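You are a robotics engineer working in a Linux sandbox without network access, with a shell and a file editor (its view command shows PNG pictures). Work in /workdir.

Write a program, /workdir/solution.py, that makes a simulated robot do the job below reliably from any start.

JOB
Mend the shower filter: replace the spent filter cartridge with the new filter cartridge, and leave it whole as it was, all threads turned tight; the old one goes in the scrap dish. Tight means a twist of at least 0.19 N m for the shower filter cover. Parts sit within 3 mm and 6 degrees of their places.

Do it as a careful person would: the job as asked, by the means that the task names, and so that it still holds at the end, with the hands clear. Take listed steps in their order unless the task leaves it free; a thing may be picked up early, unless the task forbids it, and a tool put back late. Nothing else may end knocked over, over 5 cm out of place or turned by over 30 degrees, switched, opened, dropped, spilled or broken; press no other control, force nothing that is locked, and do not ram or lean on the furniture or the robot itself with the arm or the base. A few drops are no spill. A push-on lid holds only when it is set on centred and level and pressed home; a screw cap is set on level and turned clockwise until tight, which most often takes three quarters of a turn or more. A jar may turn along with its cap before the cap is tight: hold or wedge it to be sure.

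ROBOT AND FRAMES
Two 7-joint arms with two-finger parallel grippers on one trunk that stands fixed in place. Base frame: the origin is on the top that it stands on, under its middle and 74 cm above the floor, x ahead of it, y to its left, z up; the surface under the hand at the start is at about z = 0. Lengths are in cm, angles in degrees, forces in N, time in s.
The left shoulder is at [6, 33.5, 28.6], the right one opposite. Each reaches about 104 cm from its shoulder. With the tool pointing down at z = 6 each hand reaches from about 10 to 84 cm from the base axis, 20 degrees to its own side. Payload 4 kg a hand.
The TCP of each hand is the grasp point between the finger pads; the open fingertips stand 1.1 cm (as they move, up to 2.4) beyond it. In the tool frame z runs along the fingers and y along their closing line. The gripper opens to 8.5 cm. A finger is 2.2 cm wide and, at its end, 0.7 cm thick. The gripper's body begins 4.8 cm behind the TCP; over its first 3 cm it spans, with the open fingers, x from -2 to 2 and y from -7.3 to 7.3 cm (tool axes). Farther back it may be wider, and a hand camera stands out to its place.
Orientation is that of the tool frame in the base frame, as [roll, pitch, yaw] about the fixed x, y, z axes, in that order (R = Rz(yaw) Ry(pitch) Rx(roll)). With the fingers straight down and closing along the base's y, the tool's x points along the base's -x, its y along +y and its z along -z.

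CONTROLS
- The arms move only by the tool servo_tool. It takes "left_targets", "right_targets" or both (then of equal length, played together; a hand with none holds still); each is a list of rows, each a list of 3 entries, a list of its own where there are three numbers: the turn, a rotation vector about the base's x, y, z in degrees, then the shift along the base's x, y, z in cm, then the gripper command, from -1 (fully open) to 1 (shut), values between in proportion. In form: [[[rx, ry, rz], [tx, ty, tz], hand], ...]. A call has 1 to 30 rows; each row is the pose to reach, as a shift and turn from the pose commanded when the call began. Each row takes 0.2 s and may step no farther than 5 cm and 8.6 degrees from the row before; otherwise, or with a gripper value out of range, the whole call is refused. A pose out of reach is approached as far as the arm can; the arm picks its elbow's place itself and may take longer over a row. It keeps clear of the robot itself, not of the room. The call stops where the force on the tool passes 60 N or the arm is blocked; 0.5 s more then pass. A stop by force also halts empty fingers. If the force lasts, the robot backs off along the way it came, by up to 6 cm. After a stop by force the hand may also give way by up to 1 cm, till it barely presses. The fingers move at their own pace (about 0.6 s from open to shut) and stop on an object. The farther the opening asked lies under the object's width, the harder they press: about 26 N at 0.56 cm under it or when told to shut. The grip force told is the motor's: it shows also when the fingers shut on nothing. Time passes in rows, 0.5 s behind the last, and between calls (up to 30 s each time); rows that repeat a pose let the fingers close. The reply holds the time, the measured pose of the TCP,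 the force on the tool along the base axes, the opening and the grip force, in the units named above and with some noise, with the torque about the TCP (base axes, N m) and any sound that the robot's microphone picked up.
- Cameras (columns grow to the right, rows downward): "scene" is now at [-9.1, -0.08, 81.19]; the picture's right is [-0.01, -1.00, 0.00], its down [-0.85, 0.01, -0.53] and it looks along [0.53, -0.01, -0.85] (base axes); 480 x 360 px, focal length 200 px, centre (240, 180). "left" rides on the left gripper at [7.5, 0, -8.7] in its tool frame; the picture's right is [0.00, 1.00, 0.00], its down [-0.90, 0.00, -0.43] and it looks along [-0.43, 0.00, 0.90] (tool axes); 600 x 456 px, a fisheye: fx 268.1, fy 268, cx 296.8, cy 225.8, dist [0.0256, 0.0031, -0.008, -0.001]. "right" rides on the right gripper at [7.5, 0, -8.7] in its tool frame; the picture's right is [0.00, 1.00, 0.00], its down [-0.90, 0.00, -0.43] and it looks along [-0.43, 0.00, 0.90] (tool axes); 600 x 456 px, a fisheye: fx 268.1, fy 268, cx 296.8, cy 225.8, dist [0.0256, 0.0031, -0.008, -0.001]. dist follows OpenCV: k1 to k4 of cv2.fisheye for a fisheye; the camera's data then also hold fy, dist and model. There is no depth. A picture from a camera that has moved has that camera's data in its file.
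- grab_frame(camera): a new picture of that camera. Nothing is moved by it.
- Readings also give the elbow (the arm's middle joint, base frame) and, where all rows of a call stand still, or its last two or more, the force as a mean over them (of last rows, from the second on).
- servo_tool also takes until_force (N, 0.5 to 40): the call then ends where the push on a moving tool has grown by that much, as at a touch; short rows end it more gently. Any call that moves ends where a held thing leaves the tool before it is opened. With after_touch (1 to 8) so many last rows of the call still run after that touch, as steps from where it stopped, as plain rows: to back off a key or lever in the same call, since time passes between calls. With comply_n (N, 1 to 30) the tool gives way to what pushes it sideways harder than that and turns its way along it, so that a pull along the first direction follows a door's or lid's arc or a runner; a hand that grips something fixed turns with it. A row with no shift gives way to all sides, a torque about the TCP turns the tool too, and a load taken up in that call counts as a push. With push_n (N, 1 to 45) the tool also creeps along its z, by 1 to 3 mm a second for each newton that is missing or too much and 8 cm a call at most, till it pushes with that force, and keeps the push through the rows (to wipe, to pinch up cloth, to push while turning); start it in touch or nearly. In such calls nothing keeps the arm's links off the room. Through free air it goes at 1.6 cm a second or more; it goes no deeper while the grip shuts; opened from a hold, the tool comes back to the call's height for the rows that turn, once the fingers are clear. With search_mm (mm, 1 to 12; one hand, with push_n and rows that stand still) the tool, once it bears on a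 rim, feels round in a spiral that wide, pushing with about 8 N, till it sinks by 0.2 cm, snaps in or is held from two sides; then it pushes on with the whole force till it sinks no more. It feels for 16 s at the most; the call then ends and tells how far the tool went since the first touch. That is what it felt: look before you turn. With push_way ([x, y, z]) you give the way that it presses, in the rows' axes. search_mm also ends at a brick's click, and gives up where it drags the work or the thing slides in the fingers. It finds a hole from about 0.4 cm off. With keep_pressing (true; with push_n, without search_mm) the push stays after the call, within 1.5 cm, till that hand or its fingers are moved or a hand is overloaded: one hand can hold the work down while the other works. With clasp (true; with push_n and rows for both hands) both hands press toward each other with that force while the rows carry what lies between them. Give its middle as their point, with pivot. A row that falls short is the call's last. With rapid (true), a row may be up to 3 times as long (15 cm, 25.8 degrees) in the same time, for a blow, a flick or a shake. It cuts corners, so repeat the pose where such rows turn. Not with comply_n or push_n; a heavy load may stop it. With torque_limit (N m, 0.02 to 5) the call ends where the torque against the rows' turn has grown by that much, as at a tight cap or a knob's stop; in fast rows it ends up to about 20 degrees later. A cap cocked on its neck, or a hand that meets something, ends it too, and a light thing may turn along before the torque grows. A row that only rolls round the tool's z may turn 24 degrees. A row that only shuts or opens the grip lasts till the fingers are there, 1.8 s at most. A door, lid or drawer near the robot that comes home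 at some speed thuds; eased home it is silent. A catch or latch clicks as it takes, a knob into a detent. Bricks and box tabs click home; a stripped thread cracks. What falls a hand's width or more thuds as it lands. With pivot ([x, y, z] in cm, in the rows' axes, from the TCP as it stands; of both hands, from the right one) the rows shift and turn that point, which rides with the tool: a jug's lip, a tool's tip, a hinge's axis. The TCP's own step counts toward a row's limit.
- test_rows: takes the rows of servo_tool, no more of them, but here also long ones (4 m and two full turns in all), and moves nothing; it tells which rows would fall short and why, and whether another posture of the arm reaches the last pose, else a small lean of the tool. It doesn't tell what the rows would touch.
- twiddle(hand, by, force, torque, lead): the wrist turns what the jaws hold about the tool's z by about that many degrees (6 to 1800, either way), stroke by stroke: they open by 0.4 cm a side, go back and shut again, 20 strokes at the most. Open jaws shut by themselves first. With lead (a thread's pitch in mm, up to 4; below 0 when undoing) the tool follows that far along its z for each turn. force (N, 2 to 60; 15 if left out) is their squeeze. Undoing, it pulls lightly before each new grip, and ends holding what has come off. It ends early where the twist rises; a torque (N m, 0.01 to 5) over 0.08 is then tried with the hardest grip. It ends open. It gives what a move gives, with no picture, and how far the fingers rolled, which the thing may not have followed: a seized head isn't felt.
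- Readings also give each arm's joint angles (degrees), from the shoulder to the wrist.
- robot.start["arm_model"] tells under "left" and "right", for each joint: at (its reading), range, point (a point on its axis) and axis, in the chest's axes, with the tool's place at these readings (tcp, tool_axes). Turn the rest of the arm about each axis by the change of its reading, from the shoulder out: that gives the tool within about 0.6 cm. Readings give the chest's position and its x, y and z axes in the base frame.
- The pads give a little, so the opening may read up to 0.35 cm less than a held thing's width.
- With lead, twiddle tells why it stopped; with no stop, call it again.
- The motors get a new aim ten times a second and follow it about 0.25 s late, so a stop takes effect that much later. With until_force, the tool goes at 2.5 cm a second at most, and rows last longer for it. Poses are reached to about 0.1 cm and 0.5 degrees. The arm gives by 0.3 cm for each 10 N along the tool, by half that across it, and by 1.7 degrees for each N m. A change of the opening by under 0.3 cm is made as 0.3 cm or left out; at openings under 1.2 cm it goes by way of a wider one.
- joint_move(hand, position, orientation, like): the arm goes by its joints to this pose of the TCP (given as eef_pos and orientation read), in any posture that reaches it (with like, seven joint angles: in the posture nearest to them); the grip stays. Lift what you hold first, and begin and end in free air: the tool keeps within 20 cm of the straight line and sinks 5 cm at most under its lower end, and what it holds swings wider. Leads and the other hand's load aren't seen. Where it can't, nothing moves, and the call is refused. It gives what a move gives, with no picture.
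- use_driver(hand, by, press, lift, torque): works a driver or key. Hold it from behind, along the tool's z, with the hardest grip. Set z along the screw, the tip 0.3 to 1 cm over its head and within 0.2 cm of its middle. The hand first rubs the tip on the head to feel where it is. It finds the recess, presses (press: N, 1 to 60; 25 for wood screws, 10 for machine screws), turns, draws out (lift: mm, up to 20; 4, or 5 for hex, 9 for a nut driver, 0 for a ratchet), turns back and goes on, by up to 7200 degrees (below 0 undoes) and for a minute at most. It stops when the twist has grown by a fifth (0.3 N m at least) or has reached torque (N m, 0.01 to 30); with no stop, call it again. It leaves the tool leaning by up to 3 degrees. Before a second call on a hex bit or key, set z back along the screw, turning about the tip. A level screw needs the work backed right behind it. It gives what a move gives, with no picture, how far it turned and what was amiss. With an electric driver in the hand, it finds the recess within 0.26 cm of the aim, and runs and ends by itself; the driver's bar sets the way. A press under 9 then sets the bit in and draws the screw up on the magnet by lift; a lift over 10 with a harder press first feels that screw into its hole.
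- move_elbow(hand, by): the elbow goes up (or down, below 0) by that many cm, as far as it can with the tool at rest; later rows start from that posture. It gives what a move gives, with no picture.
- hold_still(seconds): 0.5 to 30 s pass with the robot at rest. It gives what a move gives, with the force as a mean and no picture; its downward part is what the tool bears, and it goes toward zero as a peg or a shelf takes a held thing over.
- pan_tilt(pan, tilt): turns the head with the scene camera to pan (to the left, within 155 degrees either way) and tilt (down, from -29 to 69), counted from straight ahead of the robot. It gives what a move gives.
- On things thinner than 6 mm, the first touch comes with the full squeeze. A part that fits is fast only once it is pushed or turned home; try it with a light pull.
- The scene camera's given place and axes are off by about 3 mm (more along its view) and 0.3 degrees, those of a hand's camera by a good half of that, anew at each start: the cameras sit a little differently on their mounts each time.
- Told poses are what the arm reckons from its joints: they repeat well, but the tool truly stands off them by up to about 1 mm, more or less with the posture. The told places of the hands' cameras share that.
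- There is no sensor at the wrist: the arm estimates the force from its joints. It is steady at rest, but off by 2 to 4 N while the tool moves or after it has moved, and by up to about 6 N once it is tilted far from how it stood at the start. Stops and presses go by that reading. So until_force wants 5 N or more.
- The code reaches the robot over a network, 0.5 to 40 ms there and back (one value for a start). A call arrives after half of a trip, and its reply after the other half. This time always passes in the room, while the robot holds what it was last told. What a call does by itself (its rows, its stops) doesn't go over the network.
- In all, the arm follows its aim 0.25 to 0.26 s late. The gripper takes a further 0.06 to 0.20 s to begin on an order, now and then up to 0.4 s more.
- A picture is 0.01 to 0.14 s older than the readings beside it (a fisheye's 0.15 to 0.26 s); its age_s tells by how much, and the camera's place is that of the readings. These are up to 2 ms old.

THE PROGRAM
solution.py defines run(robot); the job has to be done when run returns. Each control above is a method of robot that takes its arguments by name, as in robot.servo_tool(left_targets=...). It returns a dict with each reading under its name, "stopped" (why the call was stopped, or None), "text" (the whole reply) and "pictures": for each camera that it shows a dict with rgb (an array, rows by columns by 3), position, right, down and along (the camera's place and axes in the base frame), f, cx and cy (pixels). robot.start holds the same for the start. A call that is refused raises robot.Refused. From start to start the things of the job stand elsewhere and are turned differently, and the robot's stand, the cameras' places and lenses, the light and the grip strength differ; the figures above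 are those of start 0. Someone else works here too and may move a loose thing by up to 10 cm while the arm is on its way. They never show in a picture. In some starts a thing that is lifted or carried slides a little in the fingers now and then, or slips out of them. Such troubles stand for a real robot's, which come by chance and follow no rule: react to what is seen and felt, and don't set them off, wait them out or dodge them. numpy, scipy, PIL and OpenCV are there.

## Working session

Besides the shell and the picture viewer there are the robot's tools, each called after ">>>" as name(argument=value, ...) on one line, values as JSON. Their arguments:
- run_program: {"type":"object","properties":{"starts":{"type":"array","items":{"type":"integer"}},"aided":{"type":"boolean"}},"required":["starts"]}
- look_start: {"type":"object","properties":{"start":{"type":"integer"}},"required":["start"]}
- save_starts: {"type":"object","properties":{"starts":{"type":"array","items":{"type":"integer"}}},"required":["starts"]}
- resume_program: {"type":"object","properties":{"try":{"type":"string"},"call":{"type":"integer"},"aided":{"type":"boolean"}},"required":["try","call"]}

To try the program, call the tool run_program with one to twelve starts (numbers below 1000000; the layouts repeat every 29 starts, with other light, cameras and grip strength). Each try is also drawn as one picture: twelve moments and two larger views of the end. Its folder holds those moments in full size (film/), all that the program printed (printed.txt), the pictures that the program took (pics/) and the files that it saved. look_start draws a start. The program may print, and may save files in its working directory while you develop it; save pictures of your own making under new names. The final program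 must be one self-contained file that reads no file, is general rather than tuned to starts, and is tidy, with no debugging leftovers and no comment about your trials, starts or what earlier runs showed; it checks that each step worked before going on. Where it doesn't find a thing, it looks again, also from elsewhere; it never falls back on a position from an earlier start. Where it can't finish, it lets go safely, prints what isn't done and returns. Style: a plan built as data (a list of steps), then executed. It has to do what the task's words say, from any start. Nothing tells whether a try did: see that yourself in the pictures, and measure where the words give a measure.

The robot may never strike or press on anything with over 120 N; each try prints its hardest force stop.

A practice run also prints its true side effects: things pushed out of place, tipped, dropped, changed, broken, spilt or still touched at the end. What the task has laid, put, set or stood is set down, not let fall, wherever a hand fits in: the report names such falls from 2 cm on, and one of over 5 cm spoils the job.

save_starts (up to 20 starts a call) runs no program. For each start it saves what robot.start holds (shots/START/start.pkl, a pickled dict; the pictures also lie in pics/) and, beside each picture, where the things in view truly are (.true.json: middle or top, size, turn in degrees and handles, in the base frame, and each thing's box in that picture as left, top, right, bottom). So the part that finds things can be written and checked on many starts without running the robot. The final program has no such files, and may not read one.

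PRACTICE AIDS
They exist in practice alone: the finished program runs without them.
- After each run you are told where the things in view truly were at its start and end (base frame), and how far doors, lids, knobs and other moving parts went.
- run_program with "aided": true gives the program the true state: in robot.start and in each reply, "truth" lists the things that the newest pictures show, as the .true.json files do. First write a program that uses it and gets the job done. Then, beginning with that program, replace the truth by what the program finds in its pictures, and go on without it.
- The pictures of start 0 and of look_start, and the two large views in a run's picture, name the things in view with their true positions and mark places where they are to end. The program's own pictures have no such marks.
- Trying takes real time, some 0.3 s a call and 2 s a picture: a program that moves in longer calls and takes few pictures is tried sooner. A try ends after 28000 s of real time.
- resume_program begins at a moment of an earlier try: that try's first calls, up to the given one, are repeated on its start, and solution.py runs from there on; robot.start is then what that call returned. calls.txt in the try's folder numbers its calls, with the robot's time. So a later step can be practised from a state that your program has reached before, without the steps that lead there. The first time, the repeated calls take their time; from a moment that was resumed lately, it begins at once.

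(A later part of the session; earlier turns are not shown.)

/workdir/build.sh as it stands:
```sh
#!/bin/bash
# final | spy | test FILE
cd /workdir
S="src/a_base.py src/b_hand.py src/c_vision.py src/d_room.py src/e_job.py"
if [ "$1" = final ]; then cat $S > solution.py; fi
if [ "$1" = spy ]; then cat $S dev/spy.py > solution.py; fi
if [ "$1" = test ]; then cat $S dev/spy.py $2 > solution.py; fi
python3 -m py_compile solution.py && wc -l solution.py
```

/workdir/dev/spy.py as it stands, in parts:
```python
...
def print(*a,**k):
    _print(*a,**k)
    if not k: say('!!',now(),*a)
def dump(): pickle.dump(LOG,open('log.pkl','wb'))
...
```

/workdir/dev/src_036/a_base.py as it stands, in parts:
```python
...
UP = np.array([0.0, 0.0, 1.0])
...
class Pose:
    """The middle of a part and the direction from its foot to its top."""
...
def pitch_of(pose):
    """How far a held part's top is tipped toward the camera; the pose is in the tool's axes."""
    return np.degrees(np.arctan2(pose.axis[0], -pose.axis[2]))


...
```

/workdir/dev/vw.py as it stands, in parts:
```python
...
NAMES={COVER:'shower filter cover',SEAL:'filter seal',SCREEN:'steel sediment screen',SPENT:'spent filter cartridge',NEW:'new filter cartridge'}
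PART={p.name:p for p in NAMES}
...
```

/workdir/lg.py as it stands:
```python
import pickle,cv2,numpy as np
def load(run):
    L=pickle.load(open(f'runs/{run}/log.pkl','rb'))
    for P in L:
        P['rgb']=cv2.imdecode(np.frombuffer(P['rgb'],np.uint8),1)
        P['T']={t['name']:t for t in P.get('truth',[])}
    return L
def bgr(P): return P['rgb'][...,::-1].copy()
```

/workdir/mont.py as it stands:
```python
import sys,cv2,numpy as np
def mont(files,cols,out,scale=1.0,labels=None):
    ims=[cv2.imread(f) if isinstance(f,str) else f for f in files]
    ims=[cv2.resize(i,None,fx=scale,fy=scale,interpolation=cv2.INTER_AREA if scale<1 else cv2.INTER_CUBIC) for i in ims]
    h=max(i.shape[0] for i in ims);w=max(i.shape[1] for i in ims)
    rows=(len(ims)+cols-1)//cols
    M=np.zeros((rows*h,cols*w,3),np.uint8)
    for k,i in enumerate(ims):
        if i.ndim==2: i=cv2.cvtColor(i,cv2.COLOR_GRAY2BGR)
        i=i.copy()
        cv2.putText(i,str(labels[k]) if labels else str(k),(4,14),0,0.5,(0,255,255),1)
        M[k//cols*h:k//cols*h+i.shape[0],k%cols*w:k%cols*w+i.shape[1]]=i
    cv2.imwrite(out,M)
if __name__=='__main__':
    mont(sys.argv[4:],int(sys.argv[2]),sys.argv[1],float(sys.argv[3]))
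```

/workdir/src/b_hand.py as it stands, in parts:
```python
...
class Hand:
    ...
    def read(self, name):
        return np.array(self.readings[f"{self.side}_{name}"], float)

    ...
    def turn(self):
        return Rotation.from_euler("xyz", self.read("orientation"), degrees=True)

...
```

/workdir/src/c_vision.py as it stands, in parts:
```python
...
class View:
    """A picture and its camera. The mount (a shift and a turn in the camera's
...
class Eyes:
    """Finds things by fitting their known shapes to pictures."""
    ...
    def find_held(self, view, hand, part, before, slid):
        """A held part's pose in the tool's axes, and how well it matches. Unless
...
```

View /workdir/v/a.png

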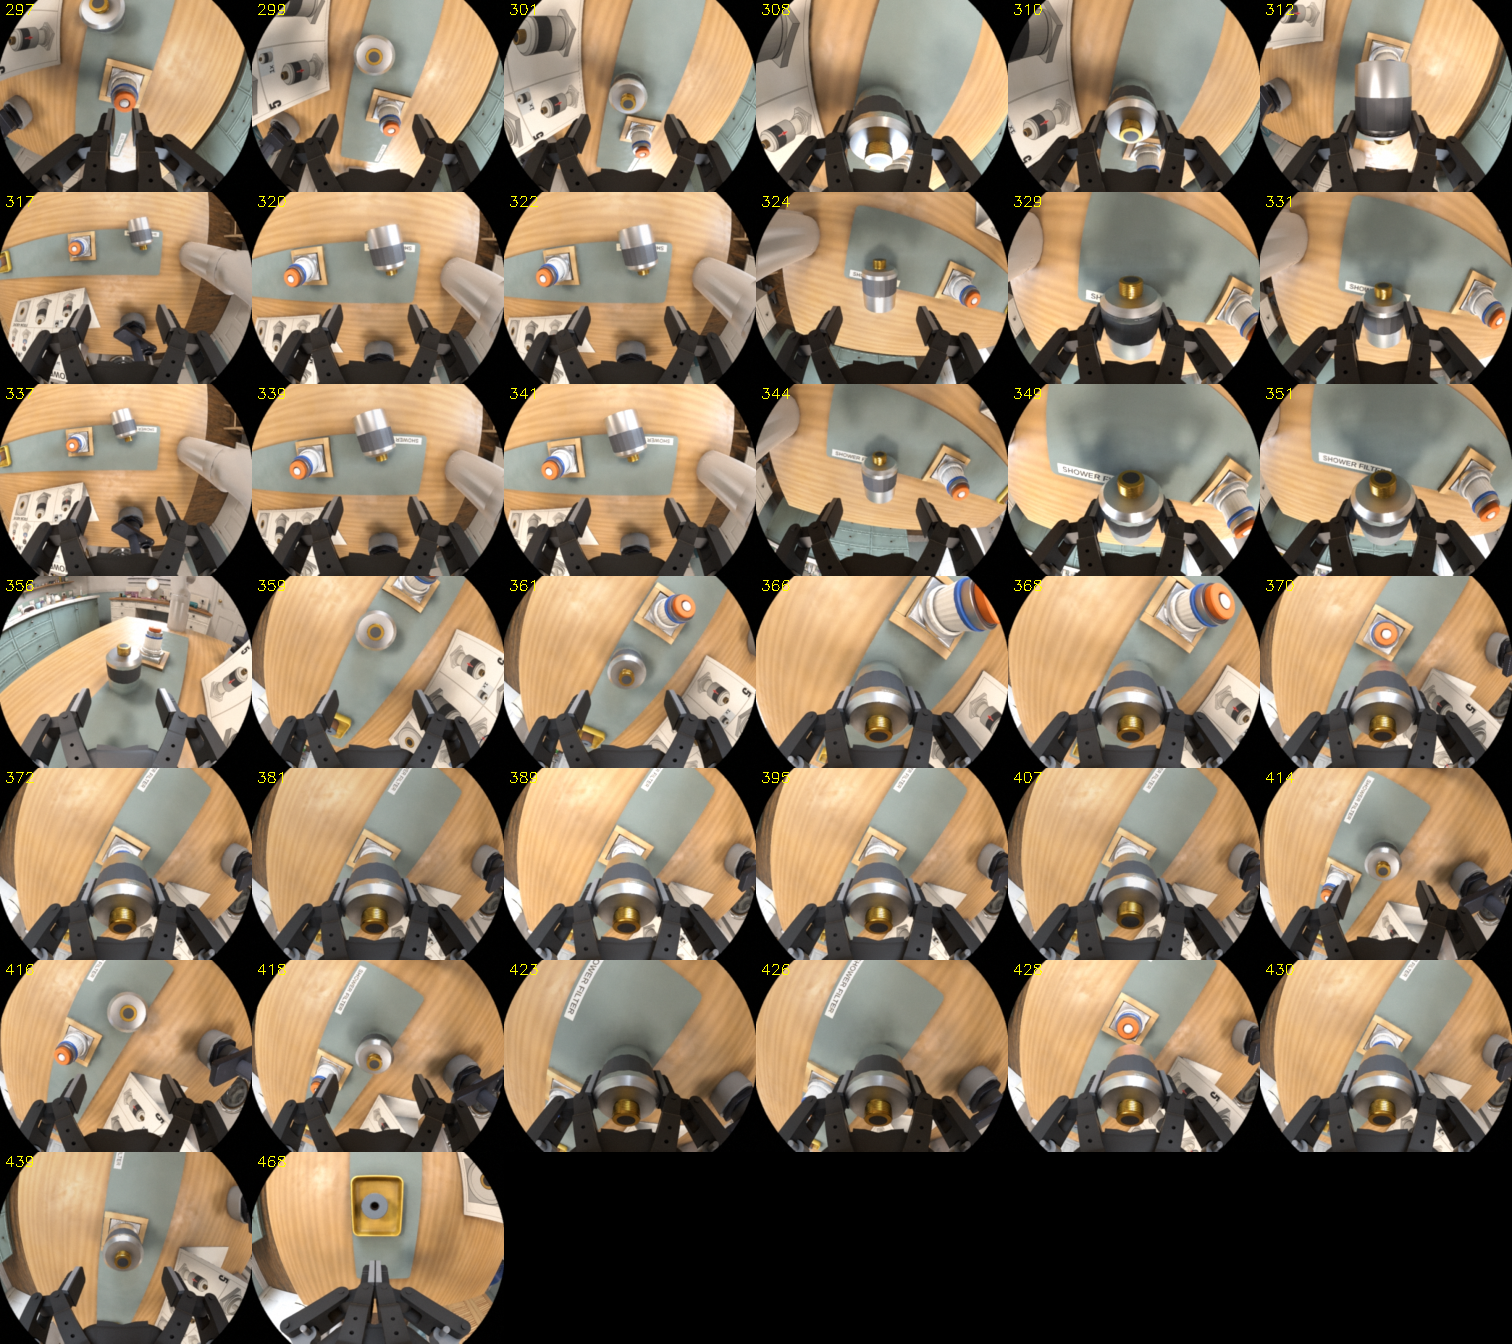

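```bash
cd /workdir && cat runs/041_start1012/pics/310_left.json; echo; cat dev/vw.py; python3 - <<'E'
import glob,os
from mont import mont
f=['runs/041_start1012/pics/%03d_left.png'%n for n in (308,310,312,329,331,366,372,395,407)]
mont(f,3,'v/a.png',0.9,[os.path.basename(x)[:3] for x in f])
g=[l.split() for l in open('runs/041_start1012/calls.txt') if 'grab' in l]
p=sorted(x for x in glob.glob('runs/041_start1012/pics/*.png') if not os.path.basename(x).startswith('000'))
print(len(g),len(p))
print([(os.path.basename(b)[:3],a[0],a[1]) for a,b in zip(g,p)][-40:])
E
```

```text
{"position": [39.67, 9.14, 16.76], "right": [0.866, -0.5, 0.0018], "down": [-0.4513, -0.7802, 0.4331], "along": [-0.2152, -0.3759, -0.9013], "f": 268.1, "cx": 296.8, "cy": 225.8, "fy": 268.0, "dist": [0.0256, 0.0031, -0.008, -0.001], "model": "fisheye", "age_s": 0.207}
import sys; sys.path.insert(0,'/workdir')
for f in ('a_base','b_hand','c_vision','d_room'): exec(open(f'/workdir/src/{f}.py').read())
from lg import load,bgr
from mont import mont
import glob,pickle,json,time
np.set_printoptions(suppress=True,precision=3,linewidth=200)
NAMES={COVER:'shower filter cover',SEAL:'filter seal',SCREEN:'steel sediment screen',SPENT:'spent filter cartridge',NEW:'new filter cartridge'}
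PART={p.name:p for p in NAMES}
def draw(im,view,outline,centre,axis,scale=1,origin=(0,0),col=(0,0,255)):
    a,b=across(axis)
    for r,h,_ in outline:
        if r==0: continue
        px=view.project(centre+h*axis+r*(level(np.arange(0,360,12.))[:,:2]@np.array([a,b])))
        for q in (px-origin+0.5)*scale-0.5: cv2.circle(im,(int(q[0]*8),int(q[1]*8)),6,col,-1,cv2.LINE_AA,3)
def zoom(view,shapes,w=60,size=330,at=None):
    c=view.project(shapes[0][1] if at is None else at); o=np.round(c).astype(int)-w
    im=cv2.getRectSubPix(view.picture['rgb'][...,::-1].copy(),(2*w,2*w),(float(o[0]+w-0.5),float(o[1]+w-0.5)))
    im=cv2.resize(im,(size,size),interpolation=cv2.INTER_CUBIC)
    for s in shapes: draw(im,view,*s,scale=size/2/w,origin=o)
    return im
def bench_of(L):
    T={}
    for P in L[::-1]: T.update(P['T'])
    g=lambda n:at_height(T[n]['centre'],0)
    B=Bench(g('shower filter work board'),T['shower filter work board']['yaw'],g('scrap dish'),[np.array([6,33.5,28.6]),np.array([6,-33.5,28.6])]); B.post=g('shower filter base'); return B
82 82
[('271', '234', '357.4'), ('273', '236', '359.2'), ('297', '259', '382.0'), ('299', '261', '383.6'), ('301', '263', '387.0'), ('308', '269', '396.6'), ('310', '271', '398.2'), ('312', '273', '401.4'), ('317', '278', '410.6'), ('320', '280', '415.9'), ('322', '282', '418.2'), ('324', '284', '425.6'), ('329', '289', '434.4'), ('331', '291', '436.6'), ('337', '296', '447.0'), ('339', '298', '452.2'), ('341', '300', '454.7'), ('344', '302', '462.7'), ('349', '307', '471.1'), ('351', '309', '472.7'), ('356', '314', '483.9'), ('359', '316', '487.4'), ('361', '318', '491.0'), ('366', '323', '499.5'), ('368', '325', '501.0'), ('370', '327', '503.4'), ('372', '329', '505.1'), ('381', '337', '515.8'), ('389', '345', '524.0'), ('395', '351',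 '530.8'), ('407', '362', '544.1'), ('414', '369', '553.8'), ('416', '371', '555.8'), ('418', '373', '559.5'), ('423', '378', '567.9'), ('426', '380', '569.4'), ('428', '382', '572.2'), ('430', '384', '574.0'), ('439', '393', '585.5'), ('468', '420', '644.2')]
```

View /workdir/v/a.png

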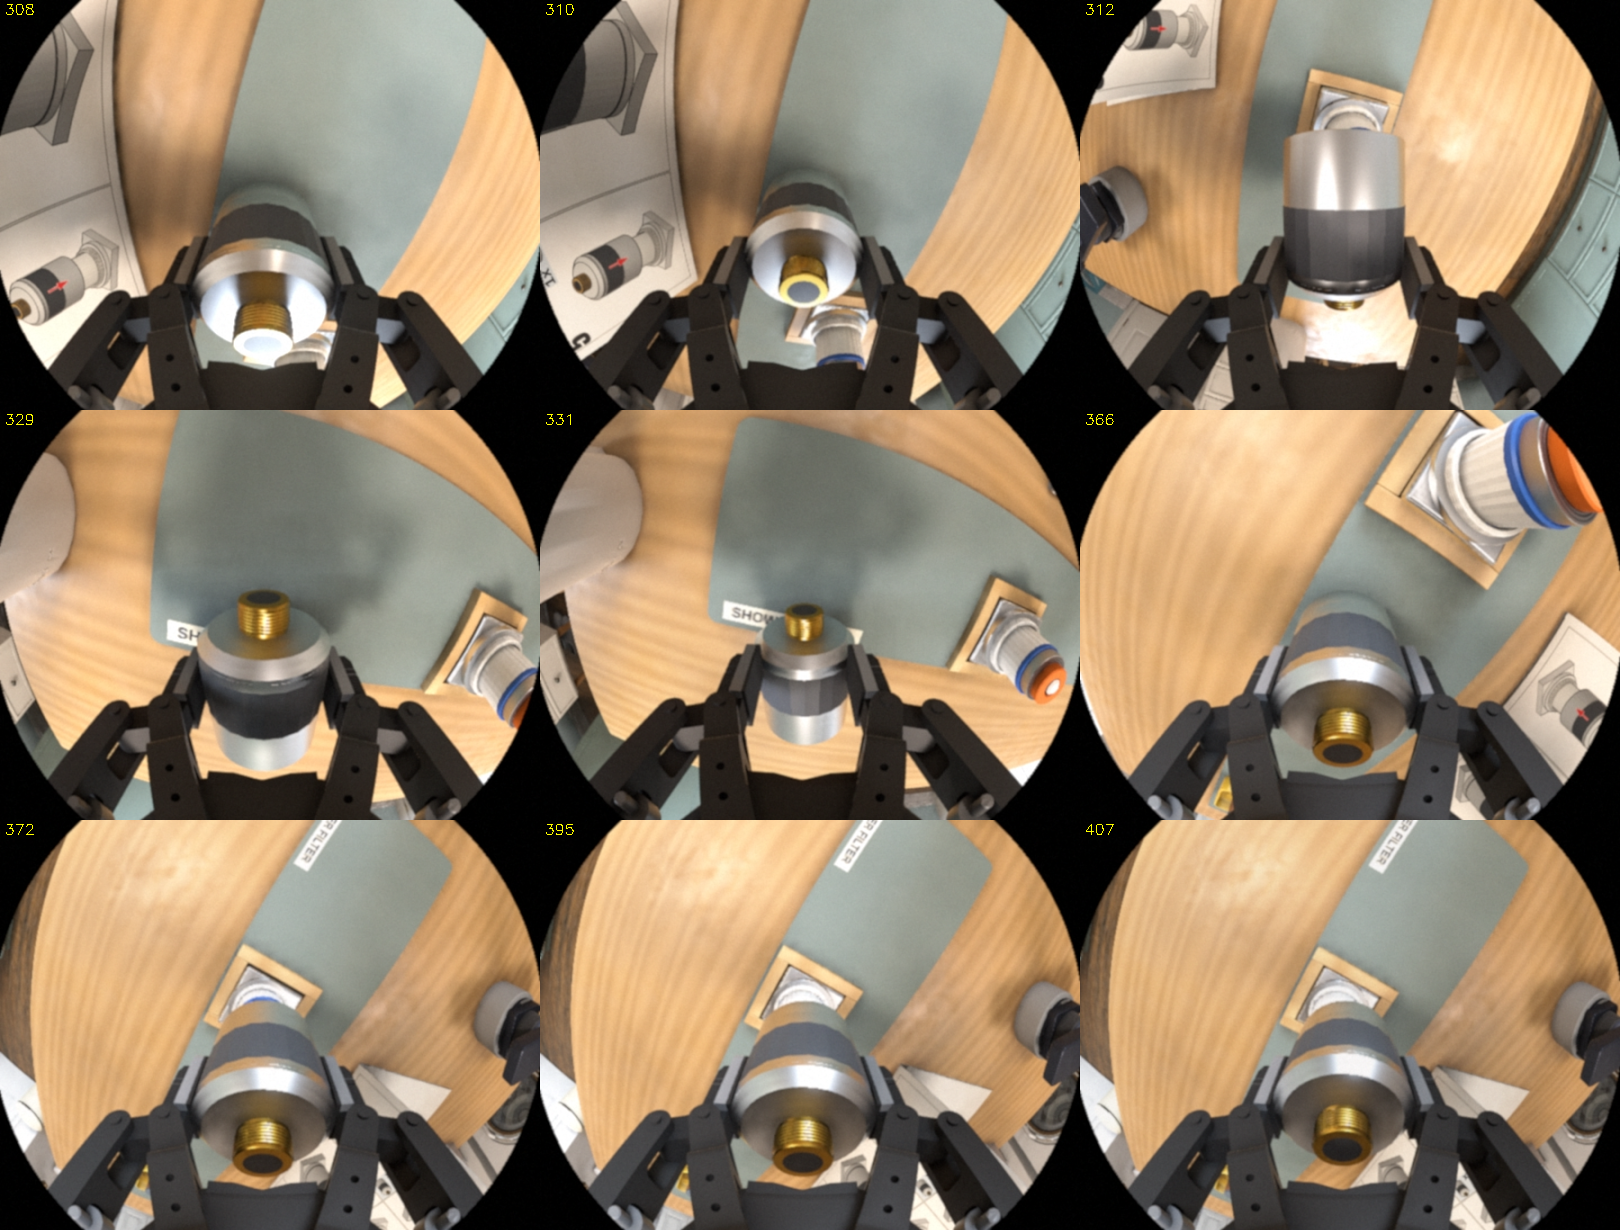

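```bash
cd /workdir && ./build.sh spy && cat lg.py
```

```text
1659 solution.py
import pickle,cv2,numpy as np
def load(run):
    L=pickle.load(open(f'runs/{run}/log.pkl','rb'))
    for P in L:
        P['rgb']=cv2.imdecode(np.frombuffer(P['rgb'],np.uint8),1)
        P['T']={t['name']:t for t in P.get('truth',[])}
    return L
def bgr(P): return P['rgb'][...,::-1].copy()
```

>>> run_program(starts=[1012,1017,1018], aided=true)

```text
start 1012: the program ran to its end; ended at 506 s after 335 calls; force stops 0; side effects: none; picture: runs/042_start1012/film.png
truly, at the start (base frame, cm): new filter cartridge middle [48.6, 1.7, 2.9], turned -55.0 degrees; shower filter cover middle [32.5, -9.8, 6.8], turned 45.0 degrees; scrap top [61.7, 20.3, 1.3], turned 45.0 degrees; shower filter leaflet middle [27.0, 23.6, 13.3], turned 56.0 degrees; shower filter base middle [32.5, -9.8, 4.8], turned 45.0 degrees; shower filter work board middle [43.5, 4.6, 0.9], turned 45.0 degrees; scrap dish middle [61.7, 20.3, 2.2], turned 45.0 degrees
truly, at the end (base frame, cm): shower filter cover middle [32.3, -9.8, 6.8], turned 95.0 degrees; spent filter cartridge middle [61.7, 19.9, 3.3], turned 51.0 degrees; scrap top [61.6, 20.3, 1.3], turned 45.0 degrees; scrap dish middle [61.6, 20.3, 2.2], turned 45.0 degrees; shower filter work board middle [43.4, 4.6, 0.9], turned 45.0 degrees; shower filter leaflet middle [27.0, 23.6, 13.3], turned 56.0 degrees
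fit the new cartridge: the new cartridge slipped out of the fingers
The filter has its new cartridge and is tight; the spent one is in the dish.

start 1017: the program ran to its end; ended at 535 s after 345 calls; force stops 0; side effects: none; picture: runs/042_start1017/film.png
truly, at the start (base frame, cm): new filter cartridge middle [42.5, -2.0, 2.4], turned -175.0 degrees; shower filter cover middle [25.4, -9.8, 6.8], turned 45.0 degrees; scrap top [54.7, 20.3, 1.3], turned 45.0 degrees; shower filter leaflet middle [24.8, 25.8, 13.3], turned 52.0 degrees; scrap dish middle [54.7, 20.3, 2.2], turned 45.0 degrees; shower filter work board middle [36.4, 4.6, 0.9], turned 45.0 degrees; shower filter base middle [25.4, -9.8, 4.8], turned 45.0 degrees
truly, at the end (base frame, cm): shower filter cover middle [25.5, -9.8, 6.8], turned 104.0 degrees; spent filter cartridge middle [55.0, 20.0, 3.3], turned 40.0 degrees; scrap top [54.7, 20.3, 1.3], turned 45.0 degrees; scrap dish middle [54.7, 20.3, 2.2], turned 45.0 degrees; shower filter leaflet middle [24.8, 25.8, 13.3], turned 52.0 degrees; shower filter work board middle [36.5, 4.6, 0.9], turned 45.0 degrees
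put the seal back: the seal slid in the fingers
The filter has its new cartridge and is tight; the spent one is in the dish.

start 1018: the program ran to its end; ended at 496 s after 335 calls; force stops 0; side effects: none; picture: runs/042_start1018/film.png
truly, at the start (base frame, cm): new filter cartridge middle [47.2, -1.2, 2.9], turned 36.0 degrees; shower filter cover middle [32.5, -9.8, 6.8], turned 45.0 degrees; scrap top [61.7, 20.3, 1.3], turned 45.0 degrees; shower filter work board middle [43.5, 4.6, 0.9], turned 45.0 degrees; shower filter leaflet middle [27.3, 24.9, 13.3], turned 55.0 degrees; scrap dish middle [61.7, 20.3, 2.2], turned 45.0 degrees; shower filter base middle [32.5, -9.8, 4.8], turned 45.0 degrees
truly, at the end (base frame, cm): shower filter cover middle [32.3, -9.7, 6.8], turned 79.0 degrees; spent filter cartridge middle [61.8, 20.0, 3.3], turned 53.0 degrees; scrap top [61.7, 20.4, 1.3], turned 45.0 degrees; scrap dish middle [61.7, 20.4, 2.2], turned 45.0 degrees; shower filter work board middle [43.4, 4.7, 0.9], turned 45.0 degrees; shower filter leaflet middle [27.3, 24.9, 13.3], turned 55.0 degrees
screw the cover on tight: the cover slid in the fingers
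The filter has its new cartridge and is tight; the spent one is in the dish.
```

```bash
cd /workdir && cat > solution.py <<'E'
def run(robot):
    r=robot.grab_frame(camera="left")
    print(r["left_eef_pos"] if "left_eef_pos" in r else '', robot.start["left_eef_pos"],robot.start["left_orientation"],robot.start["left_finger_gap"])
    for t in r["truth"]:
        print({k:t[k] for k in t if k in("name","centre","tilt","yaw")})
E
for d in runs/042_*; do echo $d; grep -v find_dish $d/trace.txt | grep -B7 -A12 '!! .*sli' | cut -c1-230; done
```

```text
runs/042_start1012
   260.4 #24 find_loose<refresh sediment screen n1 [45.72  9.93  1.35] tilt 0 dir 0 s 0.84 err [-0.18  0.13 -0.05] tilt 0
   260.4 #24 find_loose<sight new cartridge n1 [48.39  1.83  2.9 ] tilt 0 dir 0 s 0.82 err [-0.11  0.03  0.  ] tilt 0
   264.9 #25 find_loose<sight new cartridge n2 [48.36  1.75  2.9 ] tilt 0 dir 0 s 0.80 err [-0.14 -0.05  0.  ] tilt 0
   272.7 #25 close_on<grasp new cartridge gap 4.11 force 24 at [48.32  1.77  4.41 60.13  0.    0.  ]
   272.7 #26 find_held<seen_offset new cartridge x [-0.06 -0.    1.51] pitch -0 s 0.61 was [ 0.02 -0.    1.51] true (array([0.09, 0.  , 1.51]), 0)
   274.2 #27 find_held<seen_offset new cartridge x [0.04 0.   1.51] pitch -0 s 0.58 was [ 0.02 -0.    1.51] true (array([ 0.12, -0.  ,  1.55]), 0)
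   275.8 #27 go<move left ok False p [42.94 -2.9  11.75] F [-0.1 -0.2  0.7] J [ 71.  45.  48.  89. -37.  62. -74.] stopped in row 5 (left hand): the held thing left the tool; the commanded pose is now the measured one []
!! 277.0 fit the new cartridge: the new cartridge slipped out of the fingers
   281.8 #28 find_loose<search new cartridge n1 [45.25 -0.73  2.9 ] tilt 0 dir 0 s 0.80 err [-0.15 -0.13  0.  ] tilt 0
   284.3 #29 find_loose<search new cartridge n2 [45.31 -0.62  2.9 ] tilt 0 dir 0 s 0.81 err [-0.09 -0.02  0.  ] tilt 0
   285.9 #30 find_loose<refresh cover n1 [35.98  2.66  5.  ] tilt 0 dir 0 s 0.55 err [-0.12  0.06  0.  ] tilt 0
   285.9 #30 find_loose<refresh seal n1 [ 21.48 -14.69   1.35] tilt 0 dir 0 s 0.78 err [-0.12  0.01 -0.05] tilt 0
   285.9 #30 find_loose<refresh sediment screen n1 [45.77  9.8   1.35] tilt 0 dir 0 s 0.72 err [-0.13  0.   -0.05] tilt 0
   285.9 #30 find_loose<refresh spent cartridge n1 [61.61 19.95  3.3 ] tilt 0 dir 0 s 0.76 err [-0.09  0.05  0.  ] tilt 0
   285.9 #30 find_loose<refresh new cartridge n1 [45.28 -0.62  2.9 ] tilt 0 dir 0 s 0.82 err [-0.12 -0.02  0.  ] tilt 0
   285.9 #30 find_loose<sight new cartridge n1 [45.28 -0.62  2.9 ] tilt 0 dir 0 s 0.82 err [-0.12 -0.02  0.  ] tilt 0
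   290.0 #31 find_loose<sight new cartridge n2 [45.26 -0.59  2.9 ] tilt 0 dir 0 s 0.79 err [-0.14  0.01  0.  ] tilt 0
   296.9 #31 close_on<grasp new cartridge gap 4.15 force 24 at [ 45.26  -0.59   4.42 -44.87   0.     0.  ]
   296.9 #32 find_held<seen_offset new cartridge x [-0.08 -0.    1.54] pitch 0 s 0.70 was [-0.    0.    1.54] true (array([ 0.03, -0.02,  1.54]), 0)
   298.4 #33 find_held<seen_offset new cartridge x [-0.09 -0.    1.54] pitch 0 s 0.69 was [-0.    0.    1.54] true (array([ 0.08, -0.01,  1.56]), 0)
runs/042_start1017
   370.3 #38 plan_grasp<grasp seal [37.04 10.11  3.4  44.94  0.    0.  ] cost 2.4
   372.5 #39 find_loose<sight seal n2 [37.03 10.06  1.35] tilt 0 dir 0 s 0.82 err [ 0.13 -0.04 -0.05] tilt 0
   379.9 #39 close_on<grasp seal gap 2.76 force 9 at [36.94 10.1   3.39 44.94  0.    0.  ]
   379.9 #40 find_held<seen_offset seal x [-0.01 -0.    2.07] pitch 0 s 0.59 was [0.03 0.   2.07] true (array([-0.1 , -0.03,  2.02]), 0)
   381.5 #41 find_held<seen_offset seal x [0.02 0.   2.07] pitch 0 s 0.55 was [0.03 0.   2.07] true (array([-0.08,  0.02,  2.11]), 0)
   385.4 #42 find_held<seen_offset seal x [0.24 0.   2.07] pitch 0 s 0.50 was [0.03 0.   2.07] true (array([-0.15,  0.  ,  2.3 ]), 0)
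   385.4 #42 find_held<see_held seal free [0.03 0.   2.4 ] pitch 0 s 0.53 was [0.03 0.   2.07] true (array([-0.15,  0.  ,  2.3 ]), 0)
!! 385.4 put the seal back: the seal slid in the fingers
   385.4 #42 free_spot<pick_up [36.85 10.01] 45
   392.4 #42 feel_down<set_down True over -0.09
   394.7 #43 find_loose<sight seal n1 [36.92  9.97  1.35] tilt 0 dir 0 s 0.82 err [ 0.12  0.07 -0.05] tilt 0
   396.6 #44 find_loose<refresh seal n1 [36.91  9.93  1.35] tilt 0 dir 0 s 0.85 err [ 0.11  0.03 -0.05] tilt 0
   396.6 #44 find_loose<sight seal n1 [36.91  9.92  1.35] tilt 0 dir 0 s 0.85 err [ 0.11  0.02 -0.05] tilt 0
   396.6 #44 plan_grasp<grasp seal [36.91  9.92  3.4  44.94  0.    0.  ] cost 2.4
   396.6 #44 plan_grasp<grasp seal [36.91  9.92  3.4  44.94  0.    0.  ] cost 2.4
   398.7 #45 find_loose<sight seal n2 [36.91  9.96  1.35] tilt 0 dir 0 s 0.84 err [ 0.11  0.06 -0.05] tilt 0
   404.2 #45 close_on<grasp seal gap 2.71 force 8 at [36.91  9.96  3.4  44.94  0.    0.  ]
   404.2 #46 find_held<seen_offset seal x [0.03 0.   2.05] pitch -0 s 0.58 was [ 0.   -0.    2.05] true (array([-0.11,  0.07,  2.  ]), 0)
   405.7 #47 find_held<seen_offset seal x [0.06 0.   2.05] pitch -0 s 0.54 was [ 0.   -0.    2.05] true (array([-0.13, -0.07,  2.09]), 0)
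   409.7 #48 find_held<seen_offset seal x [0.06 0.   2.05] pitch -0 s 0.51 was [ 0.   -0.    2.05] true (array([-0.13,  0.05,  2.1 ]), 0)
runs/042_start1018
   379.9 #45 find_loose<sight cover n1 [ 20.25 -13.26   5.  ] tilt 0 dir 0 s 0.75 err [-0.05  0.14  0.  ] tilt 0
   383.2 #46 find_loose<sight cover n2 [ 20.28 -13.3    5.  ] tilt 0 dir 0 s 0.71 err [-0.02  0.1   0.  ] tilt 0
   393.3 #46 close_on<grasp cover gap 5.80 force 42 at [ 20.32 -13.21   5.56  60.3    0.     0.  ]
   393.3 #47 find_held<seen_offset cover x [0.02 0.   0.54] pitch -0 s 0.58 was [-0.02  0.    0.54] true (array([-0.07, -0.02,  0.54]), 0)
   394.8 #48 find_held<seen_offset cover x [-0.02 -0.    0.54] pitch -0 s 0.57 was [-0.02  0.    0.54] true (array([-0.09, -0.02,  0.56]), 0)
   397.1 #49 find_held<seen_offset cover x [-1.08 -0.    0.54] pitch -0 s 0.31 was [-0.02  0.    0.54] true (array([-0.04, -0.02,  3.61]), 2)
   397.1 #49 find_held<see_held cover free [-0.02 -0.    3.67] pitch -0 s 0.44 was [-0.02  0.    0.54] true (array([-0.04, -0.02,  3.61]), 2)
!! 397.1 screw the cover on tight: the cover slid in the fingers
   397.1 #49 free_spot<pick_up [ 24.49 -19.46] 60
   402.5 #49 feel_down<set_down True over 0.02
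   404.9 #50 find_loose<sight cover n1 [ 24.25 -19.35   5.  ] tilt 0 dir 0 s 0.71 err [-0.05  0.15  0.  ] tilt 0
   406.7 #51 find_loose<refresh cover n1 [ 24.22 -19.39   5.  ] tilt 0 dir 0 s 0.74 err [-0.08  0.11  0.  ] tilt 0
   406.7 #51 find_loose<sight cover n1 [ 24.22 -19.39   5.  ] tilt 0 dir 0 s 0.74 err [-0.08  0.11  0.  ] tilt 0
   409.8 #52 find_loose<sight cover n2 [ 24.21 -19.4    5.  ] tilt 0 dir 0 s 0.71 err [-0.09  0.1   0.  ] tilt 0
   419.8 #52 close_on<grasp cover gap 5.80 force 43 at [ 24.19 -19.5    5.53  60.3    0.     0.  ]
   419.8 #53 find_held<seen_offset cover x [-0.   -0.    0.55] pitch 0 s 0.45 was [ 0.01 -0.    0.55] true (array([-0.08,  0.02,  0.55]), 0)
   421.4 #54 find_held<seen_offset cover x [-0.02 -0.    0.55] pitch 0 s 0.51 was [ 0.01 -0.    0.55] true (array([-0.09,  0.02,  0.54]), 0)
   423.7 #55 find_held<seen_offset cover x [0.01 0.   0.55] pitch 0 s 0.50 was [ 0.01 -0.    0.55] true (array([-0.04, -0.01,  0.59]), 0)
   423.7 #55 find_post<see_post seal [32.36 -9.72] 0.90 err [ 0.06  0.08 -4.8 ] tilt 0
   425.4 #56 find_held<seen_offset cover x [-0.01 -0.    0.55] pitch 0 s 0.50 was [ 0.01 -0.    0.55] true (array([-0.03,  0.03,  0.58]), 0)
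```

>>> resume_program(try="041_start1012", call=329, aided=true)

```text
start 1012: the program ran to its end; ended at 505 s after 1 calls; force stops 0; side effects: sf cover is still touched; picture: runs/043_start1012/film.png
truly, at the start (base frame, cm): new filter cartridge middle [48.6, 1.7, 2.9], turned -55.0 degrees; shower filter cover middle [32.5, -9.8, 6.8], turned 45.0 degrees; scrap top [61.7, 20.3, 1.3], turned 45.0 degrees; shower filter leaflet middle [27.0, 23.6, 13.3], turned 56.0 degrees; shower filter base middle [32.5, -9.8, 4.8], turned 45.0 degrees; shower filter work board middle [43.5, 4.6, 0.9], turned 45.0 degrees; scrap dish middle [61.7, 20.3, 2.2], turned 45.0 degrees
truly, at the end (base frame, cm): new filter cartridge middle [32.1, -10.0, 5.1], turned -55.0 degrees; shower filter cover middle [31.7, -10.4, 14.3], turned 64.0 degrees; spent filter cartridge middle [61.7, 19.9, 3.3], turned 50.0 degrees; scrap top [61.6, 20.3, 1.3], turned 45.0 degrees; shower filter base middle [32.1, -10.0, 5.2], turned 44.0 degrees; shower filter work board middle [43.4, 4.6, 0.9], turned 45.0 degrees; shower filter leaflet middle [27.0, 23.6, 13.3], turned 56.0 degrees; scrap dish middle [61.6, 20.3, 2.2], turned 45.0 degrees
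 [31.67, -10.35, 14.88] [-179.9, 0.2, -105.0] 5.68
{'name': 'new filter cartridge', 'centre': [32.1, -10.0, 5.1], 'yaw': -55.0, 'tilt': 9}
{'name': 'shower filter cover', 'centre': [31.7, -10.4, 14.3], 'yaw': 64.0, 'tilt': 0}
{'name': 'spent filter cartridge', 'centre': [61.7, 19.9, 3.3], 'yaw': 50.0, 'tilt': 0}
{'name': 'scrap', 'yaw': 45.0}
{'name': 'shower filter base', 'centre': [32.1, -10.0, 5.2], 'yaw': 44.0, 'tilt': 9}
{'name': 'shower filter work board', 'centre': [43.4, 4.6, 0.9], 'yaw': 45.0, 'tilt': 0}
{'name': 'shower filter leaflet', 'centre': [27.0, 23.6, 13.3], 'yaw': 56.0, 'tilt': 0}
{'name': 'scrap dish', 'centre': [61.6, 20.3, 2.2], 'yaw': 45.0, 'tilt': 0}
```

```bash
cd /workdir && grep -l "slid\|slipped" runs/0{2,3,4}*/printed.txt | grep -v "03[4-8]_" | while read f; do echo $f $(grep -c "slid\|slipped" $f); done | sed 's/runs\///; s/\/printed.txt//' | tr '\n' ';'; echo; ls runs/*/log.pkl | sed 's/runs\///; s/_.*//' | uniq -c | tr '\n' ';'; cat dev/t_drop.py; df -h /workdir | tail -1
```

```text
025_start22 1;029_start13 1;029_start14 1;029_start16 1;031_start14 3;031_start6 1;032_start14 1;032_start17 2;032_start19 1;032_start26 2;032_start28 2;032_start7 2;033_start11 1;033_start12 3;033_start14 3;033_start18 4;033_start21 2;033_start25 1;033_start26 4;033_start27 2;039_start70 1;039_start80 1;039_start86 1;040_start73 1;041_start1012 4;041_start1017 1;041_start1018 1;042_start1012 1;042_start1017 1;042_start1018 1;
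      2 010;      2 011;      4 013;      5 015;      3 024;      3 025;      1 027;      1 028;     12 029;      4 031;      6 032;      8 033;      1 035;      7 036;      8 037;      1 038;     12 039;     12 040;      3 042;

# ---- recovery practice: let go of parts on the way
RNG=[]; DONE=set()
_carry=Job.carry
def carry(s,corners,**k):
    h=s.worker
    if not RNG: RNG.append(np.random.default_rng(int(abs(100*s.robot.start['left_eef_pos'][0]+7919*s.robot.start['right_eef_pos'][1]))+SEED))
    rng=RNG[0]; who=sys._getframe(1).f_code.co_name; key=(s.step,s.held)
    if s.held and key not in DONE and len(DONE)<MAXDROPS and rng.random()<CHANCE.get(who,0)*WEIGHT[s.held]:
        DONE.add(key)
        path=h.line(corners,1.0,5.0); n=max(1,int(len(path)*rng.uniform(0.15,0.95))); path=path[:n].copy()
        if who=='travel' and norm((path[-1,:3]-s.bench.post)[:2])>5:
            end=path[-1].copy(); end[4:]+=lean_to(level(end[3]+180*rng.integers(2)),rng.uniform(0,TILT))[:2]; end[2]+=0.7
            path=np.vstack([path,end])
        h.go(path,step=2.5,rest=0,pressing=True)
        say('!! DROP',s.held.name,who,h.aim)
        h.grip(min(8.5,2*s.held.radius+1.0)); h.go(h.aim,rest=2,pressing=True)
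        s.check_grip()
    return _carry(s,corners,**k)
Job.carry=carry
SEED=0; MAXDROPS=3; TILT=40
CHANCE={'travel':0.25,'lift_off':0.15,'put_on':0.15}
WEIGHT={COVER:1.0,SEAL:0.6,SCREEN:0.6,SPENT:1.2,NEW:1.6}
/dev/vda        252G  6.6G   75G   9% /
```

```bash
cd /workdir && cat > dev/sits.py <<'E'
exec(open('/workdir/dev/vw.py').read())
import os
from multiprocessing import Pool
class H: pass
def hand(P):
    h=H(); h.position=np.array(P['tcp']); h.turn=Rotation.from_euler('xyz',P['rpy'],degrees=True); h.gap=P['gap']; return h
def one(run):
    L=load(run); out=[]; ref=None; E=Eyes(None)
    for n,P in enumerate(L):
        if not P['held'] or P['side']=='scene' or NAMES[PART[P['held']]] not in P['T']: 
            if not P['held']: ref=None
            continue
        part=PART[P['held']]; h=hand(P); t=P['T'][NAMES[part]]
        true=h.turn.inv().apply(t['centre']-h.position)
        if P['tag']=='grasp' and (ref is None or ref['part'] is not part):
            if t['tilt']>4 or abs(h.turn.apply(UP)[2])<0.995: ref=None; continue
            v=View(P,P['mount']); pose=Pose(true*[0,0,1],-UP)
            p,s=E.find_held(v,h,part,pose,False)
            ref=dict(part=part,pose=pose,x=p.centre[0],s=s,true=true,n=n); continue
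        if ref is None or ref['part'] is not part: continue
        v=View(P,P['mount'])
        p,s=E.find_held(v,h,part,ref['pose'],False); t0=time.time()
        q,f=E.find_held(v,h,part,ref['pose'],True)
        out.append((run,n,part.name,P['tag'],*(true-ref['true']),t['tilt'],p.centre[0]-ref['x'],ref['s'],s,q.centre[0]-ref['x'],q.centre[2]-ref['pose'].centre[2],pitch_of(q),f,time.time()-t0))
    return out
if __name__=='__main__':
    runs=sorted(os.path.basename(os.path.dirname(f)) for f in glob.glob('runs/0*/log.pkl') if int(f[5:8])>=int(sys.argv[1]))
    with Pool(2) as p: R=sum(p.map(one,runs,1),[])
    pickle.dump(R,open('v/sits.pkl','wb')); print(len(runs),len(R))
E
time OMP_NUM_THREADS=1 timeout 560 python3 dev/sits.py 30
```

```text
62 619
real	1m18.591s
user	2m26.898s
sys	0m4.424s
```

```bash
cd /workdir && cat > dev/sits2.py <<'E'
import pickle,numpy as np
R=pickle.load(open('v/sits.pkl','rb'))
np.set_printoptions(suppress=True,precision=2,linewidth=200)
for name in sorted({r[2] for r in R}):
    A=[r for r in R if r[2]==name and r[3] in('grasp','aim_at_post','put_on')]
    X=np.array([r[4:] for r in A],float)
    good=(abs(X[:,2])<0.2)&(X[:,3]<4)
    G=X[good]
    print(name,len(G),'dx',np.percentile(G[:,4],[0,1,99,100]),'s0',np.percentile(G[:,5],[0,50,100]),'ds',np.percentile(G[:,6]-G[:,5],[0,1,5,50]),'free dz',np.percentile(G[:,8],[0,1,99,100]),'free gain',np.percentile(G[:,10]-G[:,6],[50,95,99,100]),'t',G[:,11].mean())
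    for r,x,g in zip(A,X,good):
        if not g or abs(x[4])>0.18 or x[6]-x[5]<-0.13 or abs(x[8])>0.5: print('   ',r[0],r[1],r[3],'true',x[:4],'dx %.2f s0 %.2f s %.2f'%tuple(x[4:7]),'free',x[7:11])
E
python3 dev/sits2.py
```

```text
cover 159 dx [-0.08 -0.06  0.06  0.07] s0 [0.4  0.52 0.63] ds [-0.13 -0.1  -0.05  0.01] free dz [-0.2  -0.17  0.25  0.29] free gain [0.01 0.05 0.08 0.08] t 0.05747024068292582
    031_start6 48 grasp true [ 0.01 -0.    2.57  1.  ] dx -0.09 s0 0.59 s 0.32 free [-0.01  2.69 -0.82  0.52]
    031_start6 49 aim_at_post true [-0.06 -0.04  2.49  1.  ] dx -0.09 s0 0.59 s 0.30 free [-0.05  2.69 -0.05  0.56]
    031_start6 50 put_on true [-1.31  0.06  1.89 49.  ] dx -1.33 s0 0.59 s 0.30 free [-0.1   2.05 34.45  0.41]
    040_start73 49 aim_at_post true [-0.13  0.09  2.65  3.  ] dx -0.19 s0 0.50 s 0.28 free [-0.19  2.77 -0.23  0.54]
    042_start1018 49 aim_at_post true [ 0.03 -0.    3.07  2.  ] dx -1.09 s0 0.58 s 0.30 free [-0.    3.11 -0.2   0.44]
new cartridge 151 dx [-0.19 -0.12  0.1   0.17] s0 [0.57 0.76 0.87] ds [-0.13 -0.12 -0.06 -0.  ] free dz [-0.2  -0.14  0.23  0.26] free gain [0.01 0.04 0.07 0.1 ] t 0.025466492633945896
    037_start25 61 aim_at_post true [ 0.04 -0.04 -0.04  3.  ] dx -0.19 s0 0.63 s 0.66 free [-0.21  0.    6.31  0.75]
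    037_start25 62 put_on true [ 0.04 -0.04 -0.02  4.  ] dx -0.17 s0 0.63 s 0.63 free [-0.09 -0.05  3.92  0.73]
    039_start58 27 grasp true [-0.01  0.06  0.51  0.  ] dx 0.32 s0 0.60 s 0.60 free [0.22 0.17 0.   0.59]
seal 149 dx [-0.13 -0.09  0.09  0.14] s0 [0.54 0.66 0.76] ds [-0.2  -0.15 -0.12 -0.03] free dz [-0.02  0.01  0.64  0.68] free gain [0.01 0.04 0.05 0.06] t 0.0158913423551009
    031_start14 96 put_on true [-0.06 -0.03  0.06  0.  ] dx -0.13 s0 0.60 s 0.50 free [-0.47  0.52 -0.78  0.55]
    031_start2 42 aim_at_post true [0.   0.07 0.01 0.  ] dx 0.02 s0 0.64 s 0.51 free [-0.22  0.34  0.05  0.53]
    031_start2 43 put_on true [ 0.04 -0.    0.06  0.  ] dx -0.03 s0 0.64 s 0.57 free [-0.37  0.55  1.01  0.59]
    031_start6 43 put_on true [-0.02 -0.02  0.08  0.  ] dx -0.02 s0 0.73 s 0.66 free [-0.45  0.66  3.    0.71]
    032_start17 48 grasp true [ 0.03 -0.03  0.05  0.  ] dx 0.01 s0 0.54 s 0.50 free [-0.35  0.6   0.14  0.53]
    033_start12 62 put_on true [-0.04  0.03  0.02  0.  ] dx 0.14 s0 0.71 s 0.57 free [-0.18  0.32  0.05  0.59]
    033_start14 162 put_on true [-0.03  0.03  0.03  0.  ] dx 0.04 s0 0.67 s 0.57 free [-0.36  0.61  3.05  0.59]
    033_start18 61 put_on true [-0.01 -0.01  0.06  0.  ] dx 0.05 s0 0.69 s 0.49 free [-0.26  0.49  0.63  0.54]
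    036_start11 43 grasp true [ 0.01 -0.01  0.07  0.  ] dx 0.03 s0 0.67 s 0.65 free [-0.28  0.5   0.92  0.69]
    036_start11 45 put_on true [-0.05 -0.03  0.02  0.  ] dx 0.03 s0 0.67 s 0.63 free [-0.32  0.52  0.52  0.66]
    036_start27 59 aim_at_post true [-0.1  -0.06 -0.01  0.  ] dx -0.02 s0 0.68 s 0.65 free [-0.35  0.5   1.6   0.67]
    037_start11 45 put_on true [-0.01  0.02  0.06  1.  ] dx 0.01 s0 0.70 s 0.57 free [-0.07  0.09 -7.04  0.59]
    037_start23 45 put_on true [ 0.03  0.08 -0.03  0.  ] dx -0.01 s0 0.59 s 0.56 free [-0.51  0.68  2.81  0.58]
    037_start5 47 put_on true [ 0.05 -0.08  0.06  0.  ] dx -0.01 s0 0.70 s 0.65 free [-0.39  0.58  2.87  0.68]
    039_start62 43 put_on true [ 0.02 -0.02  0.03  0.  ] dx -0.11 s0 0.66 s 0.52 free [-0.09  0.02 -3.74  0.55]
    040_start71 45 aim_at_post true [ 0.01 -0.07  0.    0.  ] dx 0.09 s0 0.71 s 0.55 free [-0.05  0.19 -1.28  0.57]
    040_start71 46 put_on true [ 0.05 -0.03  0.02  0.  ] dx 0.06 s0 0.71 s 0.58 free [-0.03  0.13  0.01  0.58]
    040_start81 47 put_on true [-0.01  0.02  0.06  0.  ] dx -0.04 s0 0.57 s 0.56 free [-0.43  0.59  3.78  0.59]
    042_start1012 49 put_on true [-0.07  0.    0.1   0.  ] dx -0.01 s0 0.71 s 0.63 free [-0.37  0.51  3.86  0.66]
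    042_start1017 42 aim_at_post true [-0.05  0.03  0.28  0.  ] dx 0.24 s0 0.59 s 0.50 free [-0.04  0.44  0.11  0.53]
    042_start1018 42 aim_at_post true [0.04 0.06 0.08 0.  ] dx 0.00 s0 0.65 s 0.57 free [-0.36  0.58 -0.02  0.61]
sediment screen 148 dx [-0.13 -0.11  0.07  0.08] s0 [0.48 0.67 0.88] ds [-0.21 -0.21 -0.18 -0.04] free dz [-0.22 -0.12  0.28  0.29] free gain [0.   0.02 0.04 0.06] t 0.015534906773953824
    031_start2 35 aim_at_post true [-0.01  0.03  0.1   0.  ] dx 0.06 s0 0.74 s 0.60 free [-0.03  0.12 -0.64  0.62]
    033_start12 43 grasp true [-0.06 -0.04  0.1   0.  ] dx -0.01 s0 0.79 s 0.62 free [-0.11  0.15  0.09  0.62]
    036_start13 45 aim_at_post true [0.04 0.04 0.02 0.  ] dx -0.08 s0 0.80 s 0.61 free [-0.07 -0.01  1.45  0.62]
    036_start13 46 put_on true [0.08 0.05 0.04 0.  ] dx -0.03 s0 0.80 s 0.59 free [-0.07  0.01  1.78  0.6 ]
    037_start23 37 aim_at_post true [ 0.01 -0.    0.08  0.  ] dx -0.08 s0 0.74 s 0.59 free [-0.14  0.19 -1.96  0.63]
    037_start3 40 grasp true [-0.01  0.01  0.09  0.  ] dx 0.01 s0 0.74 s 0.59 free [ 0.1  -0.15  0.56  0.61]
    037_start3 42 put_on true [-0.01  0.03  0.09  0.  ] dx 0.02 s0 0.74 s 0.61 free [-0.05  0.07  1.9   0.61]
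    039_start58 42 put_on true [-0.05  0.08  0.07  5.  ] dx -0.04 s0 0.63 s 0.61 free [-0.05 -0.05  5.43  0.68]
    039_start58 43 put_on true [-0.1   0.07  0.07  6.  ] dx 0.01 s0 0.63 s 0.57 free [ 0.   -0.15  5.85  0.61]
    039_start74 35 aim_at_post true [-0.07  0.06 -0.01  0.  ] dx -0.03 s0 0.88 s 0.74 free [-0.06  0.04  0.02  0.73]
    039_start74 36 put_on true [-0.02 -0.01  0.05  0.  ] dx 0.01 s0 0.88 s 0.71 free [-0.06  0.11  0.63  0.71]
    040_start68 35 aim_at_post true [ 0.09 -0.06  0.03  0.  ] dx 0.05 s0 0.82 s 0.62 free [ 0.01  0.07 -0.1   0.62]
    040_start68 36 put_on true [ 0.08 -0.04  0.09  0.  ] dx 0.02 s0 0.82 s 0.61 free [-0.02  0.06 -0.31  0.61]
    040_start78 40 aim_at_post true [0.02 0.05 0.3  1.  ] dx 0.16 s0 0.48 s 0.64 free [-0.04  0.38  1.03  0.66]
    040_start78 41 put_on true [0.07 0.06 0.31 1.  ] dx 0.16 s0 0.48 s 0.61 free [-0.04  0.31  0.68  0.63]
    040_start80 35 aim_at_post true [-0.04  0.04  0.11  0.  ] dx -0.01 s0 0.81 s 0.65 free [-0.03  0.03 -0.88  0.66]
    040_start80 36 put_on true [0.01 0.02 0.08 0.  ] dx 0.02 s0 0.81 s 0.63 free [-0.08  0.13  0.02  0.64]
    042_start1012 41 aim_at_post true [-0.05  0.03 -0.02  0.  ] dx -0.13 s0 0.78 s 0.57 free [ 0.04 -0.22 -1.62  0.57]
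    042_start1012 42 put_on true [ 0.01 -0.03  0.06  0.  ] dx -0.10 s0 0.78 s 0.64 free [-0.08 -0.02 -0.13  0.63]
    042_start1017 35 aim_at_post true [-0.02 -0.02 -0.01  0.  ] dx -0.01 s0 0.59 s 0.44 free [-0.05  0.06  0.78  0.44]
    042_start1017 36 put_on true [-0.04 -0.08  0.01  0.  ] dx -0.01 s0 0.59 s 0.39 free [-0.06  0.04  1.65  0.4 ]
    042_start1018 35 aim_at_post true [ 0.02 -0.01  0.12  0.  ] dx 0.02 s0 0.87 s 0.69 free [-0.07  0.15 -0.02  0.69]
    042_start1018 36 put_on true [ 0.01 -0.01 -0.01  0.  ] dx -0.01 s0 0.87 s 0.72 free [-0.07  0.08  0.2   0.71]
```

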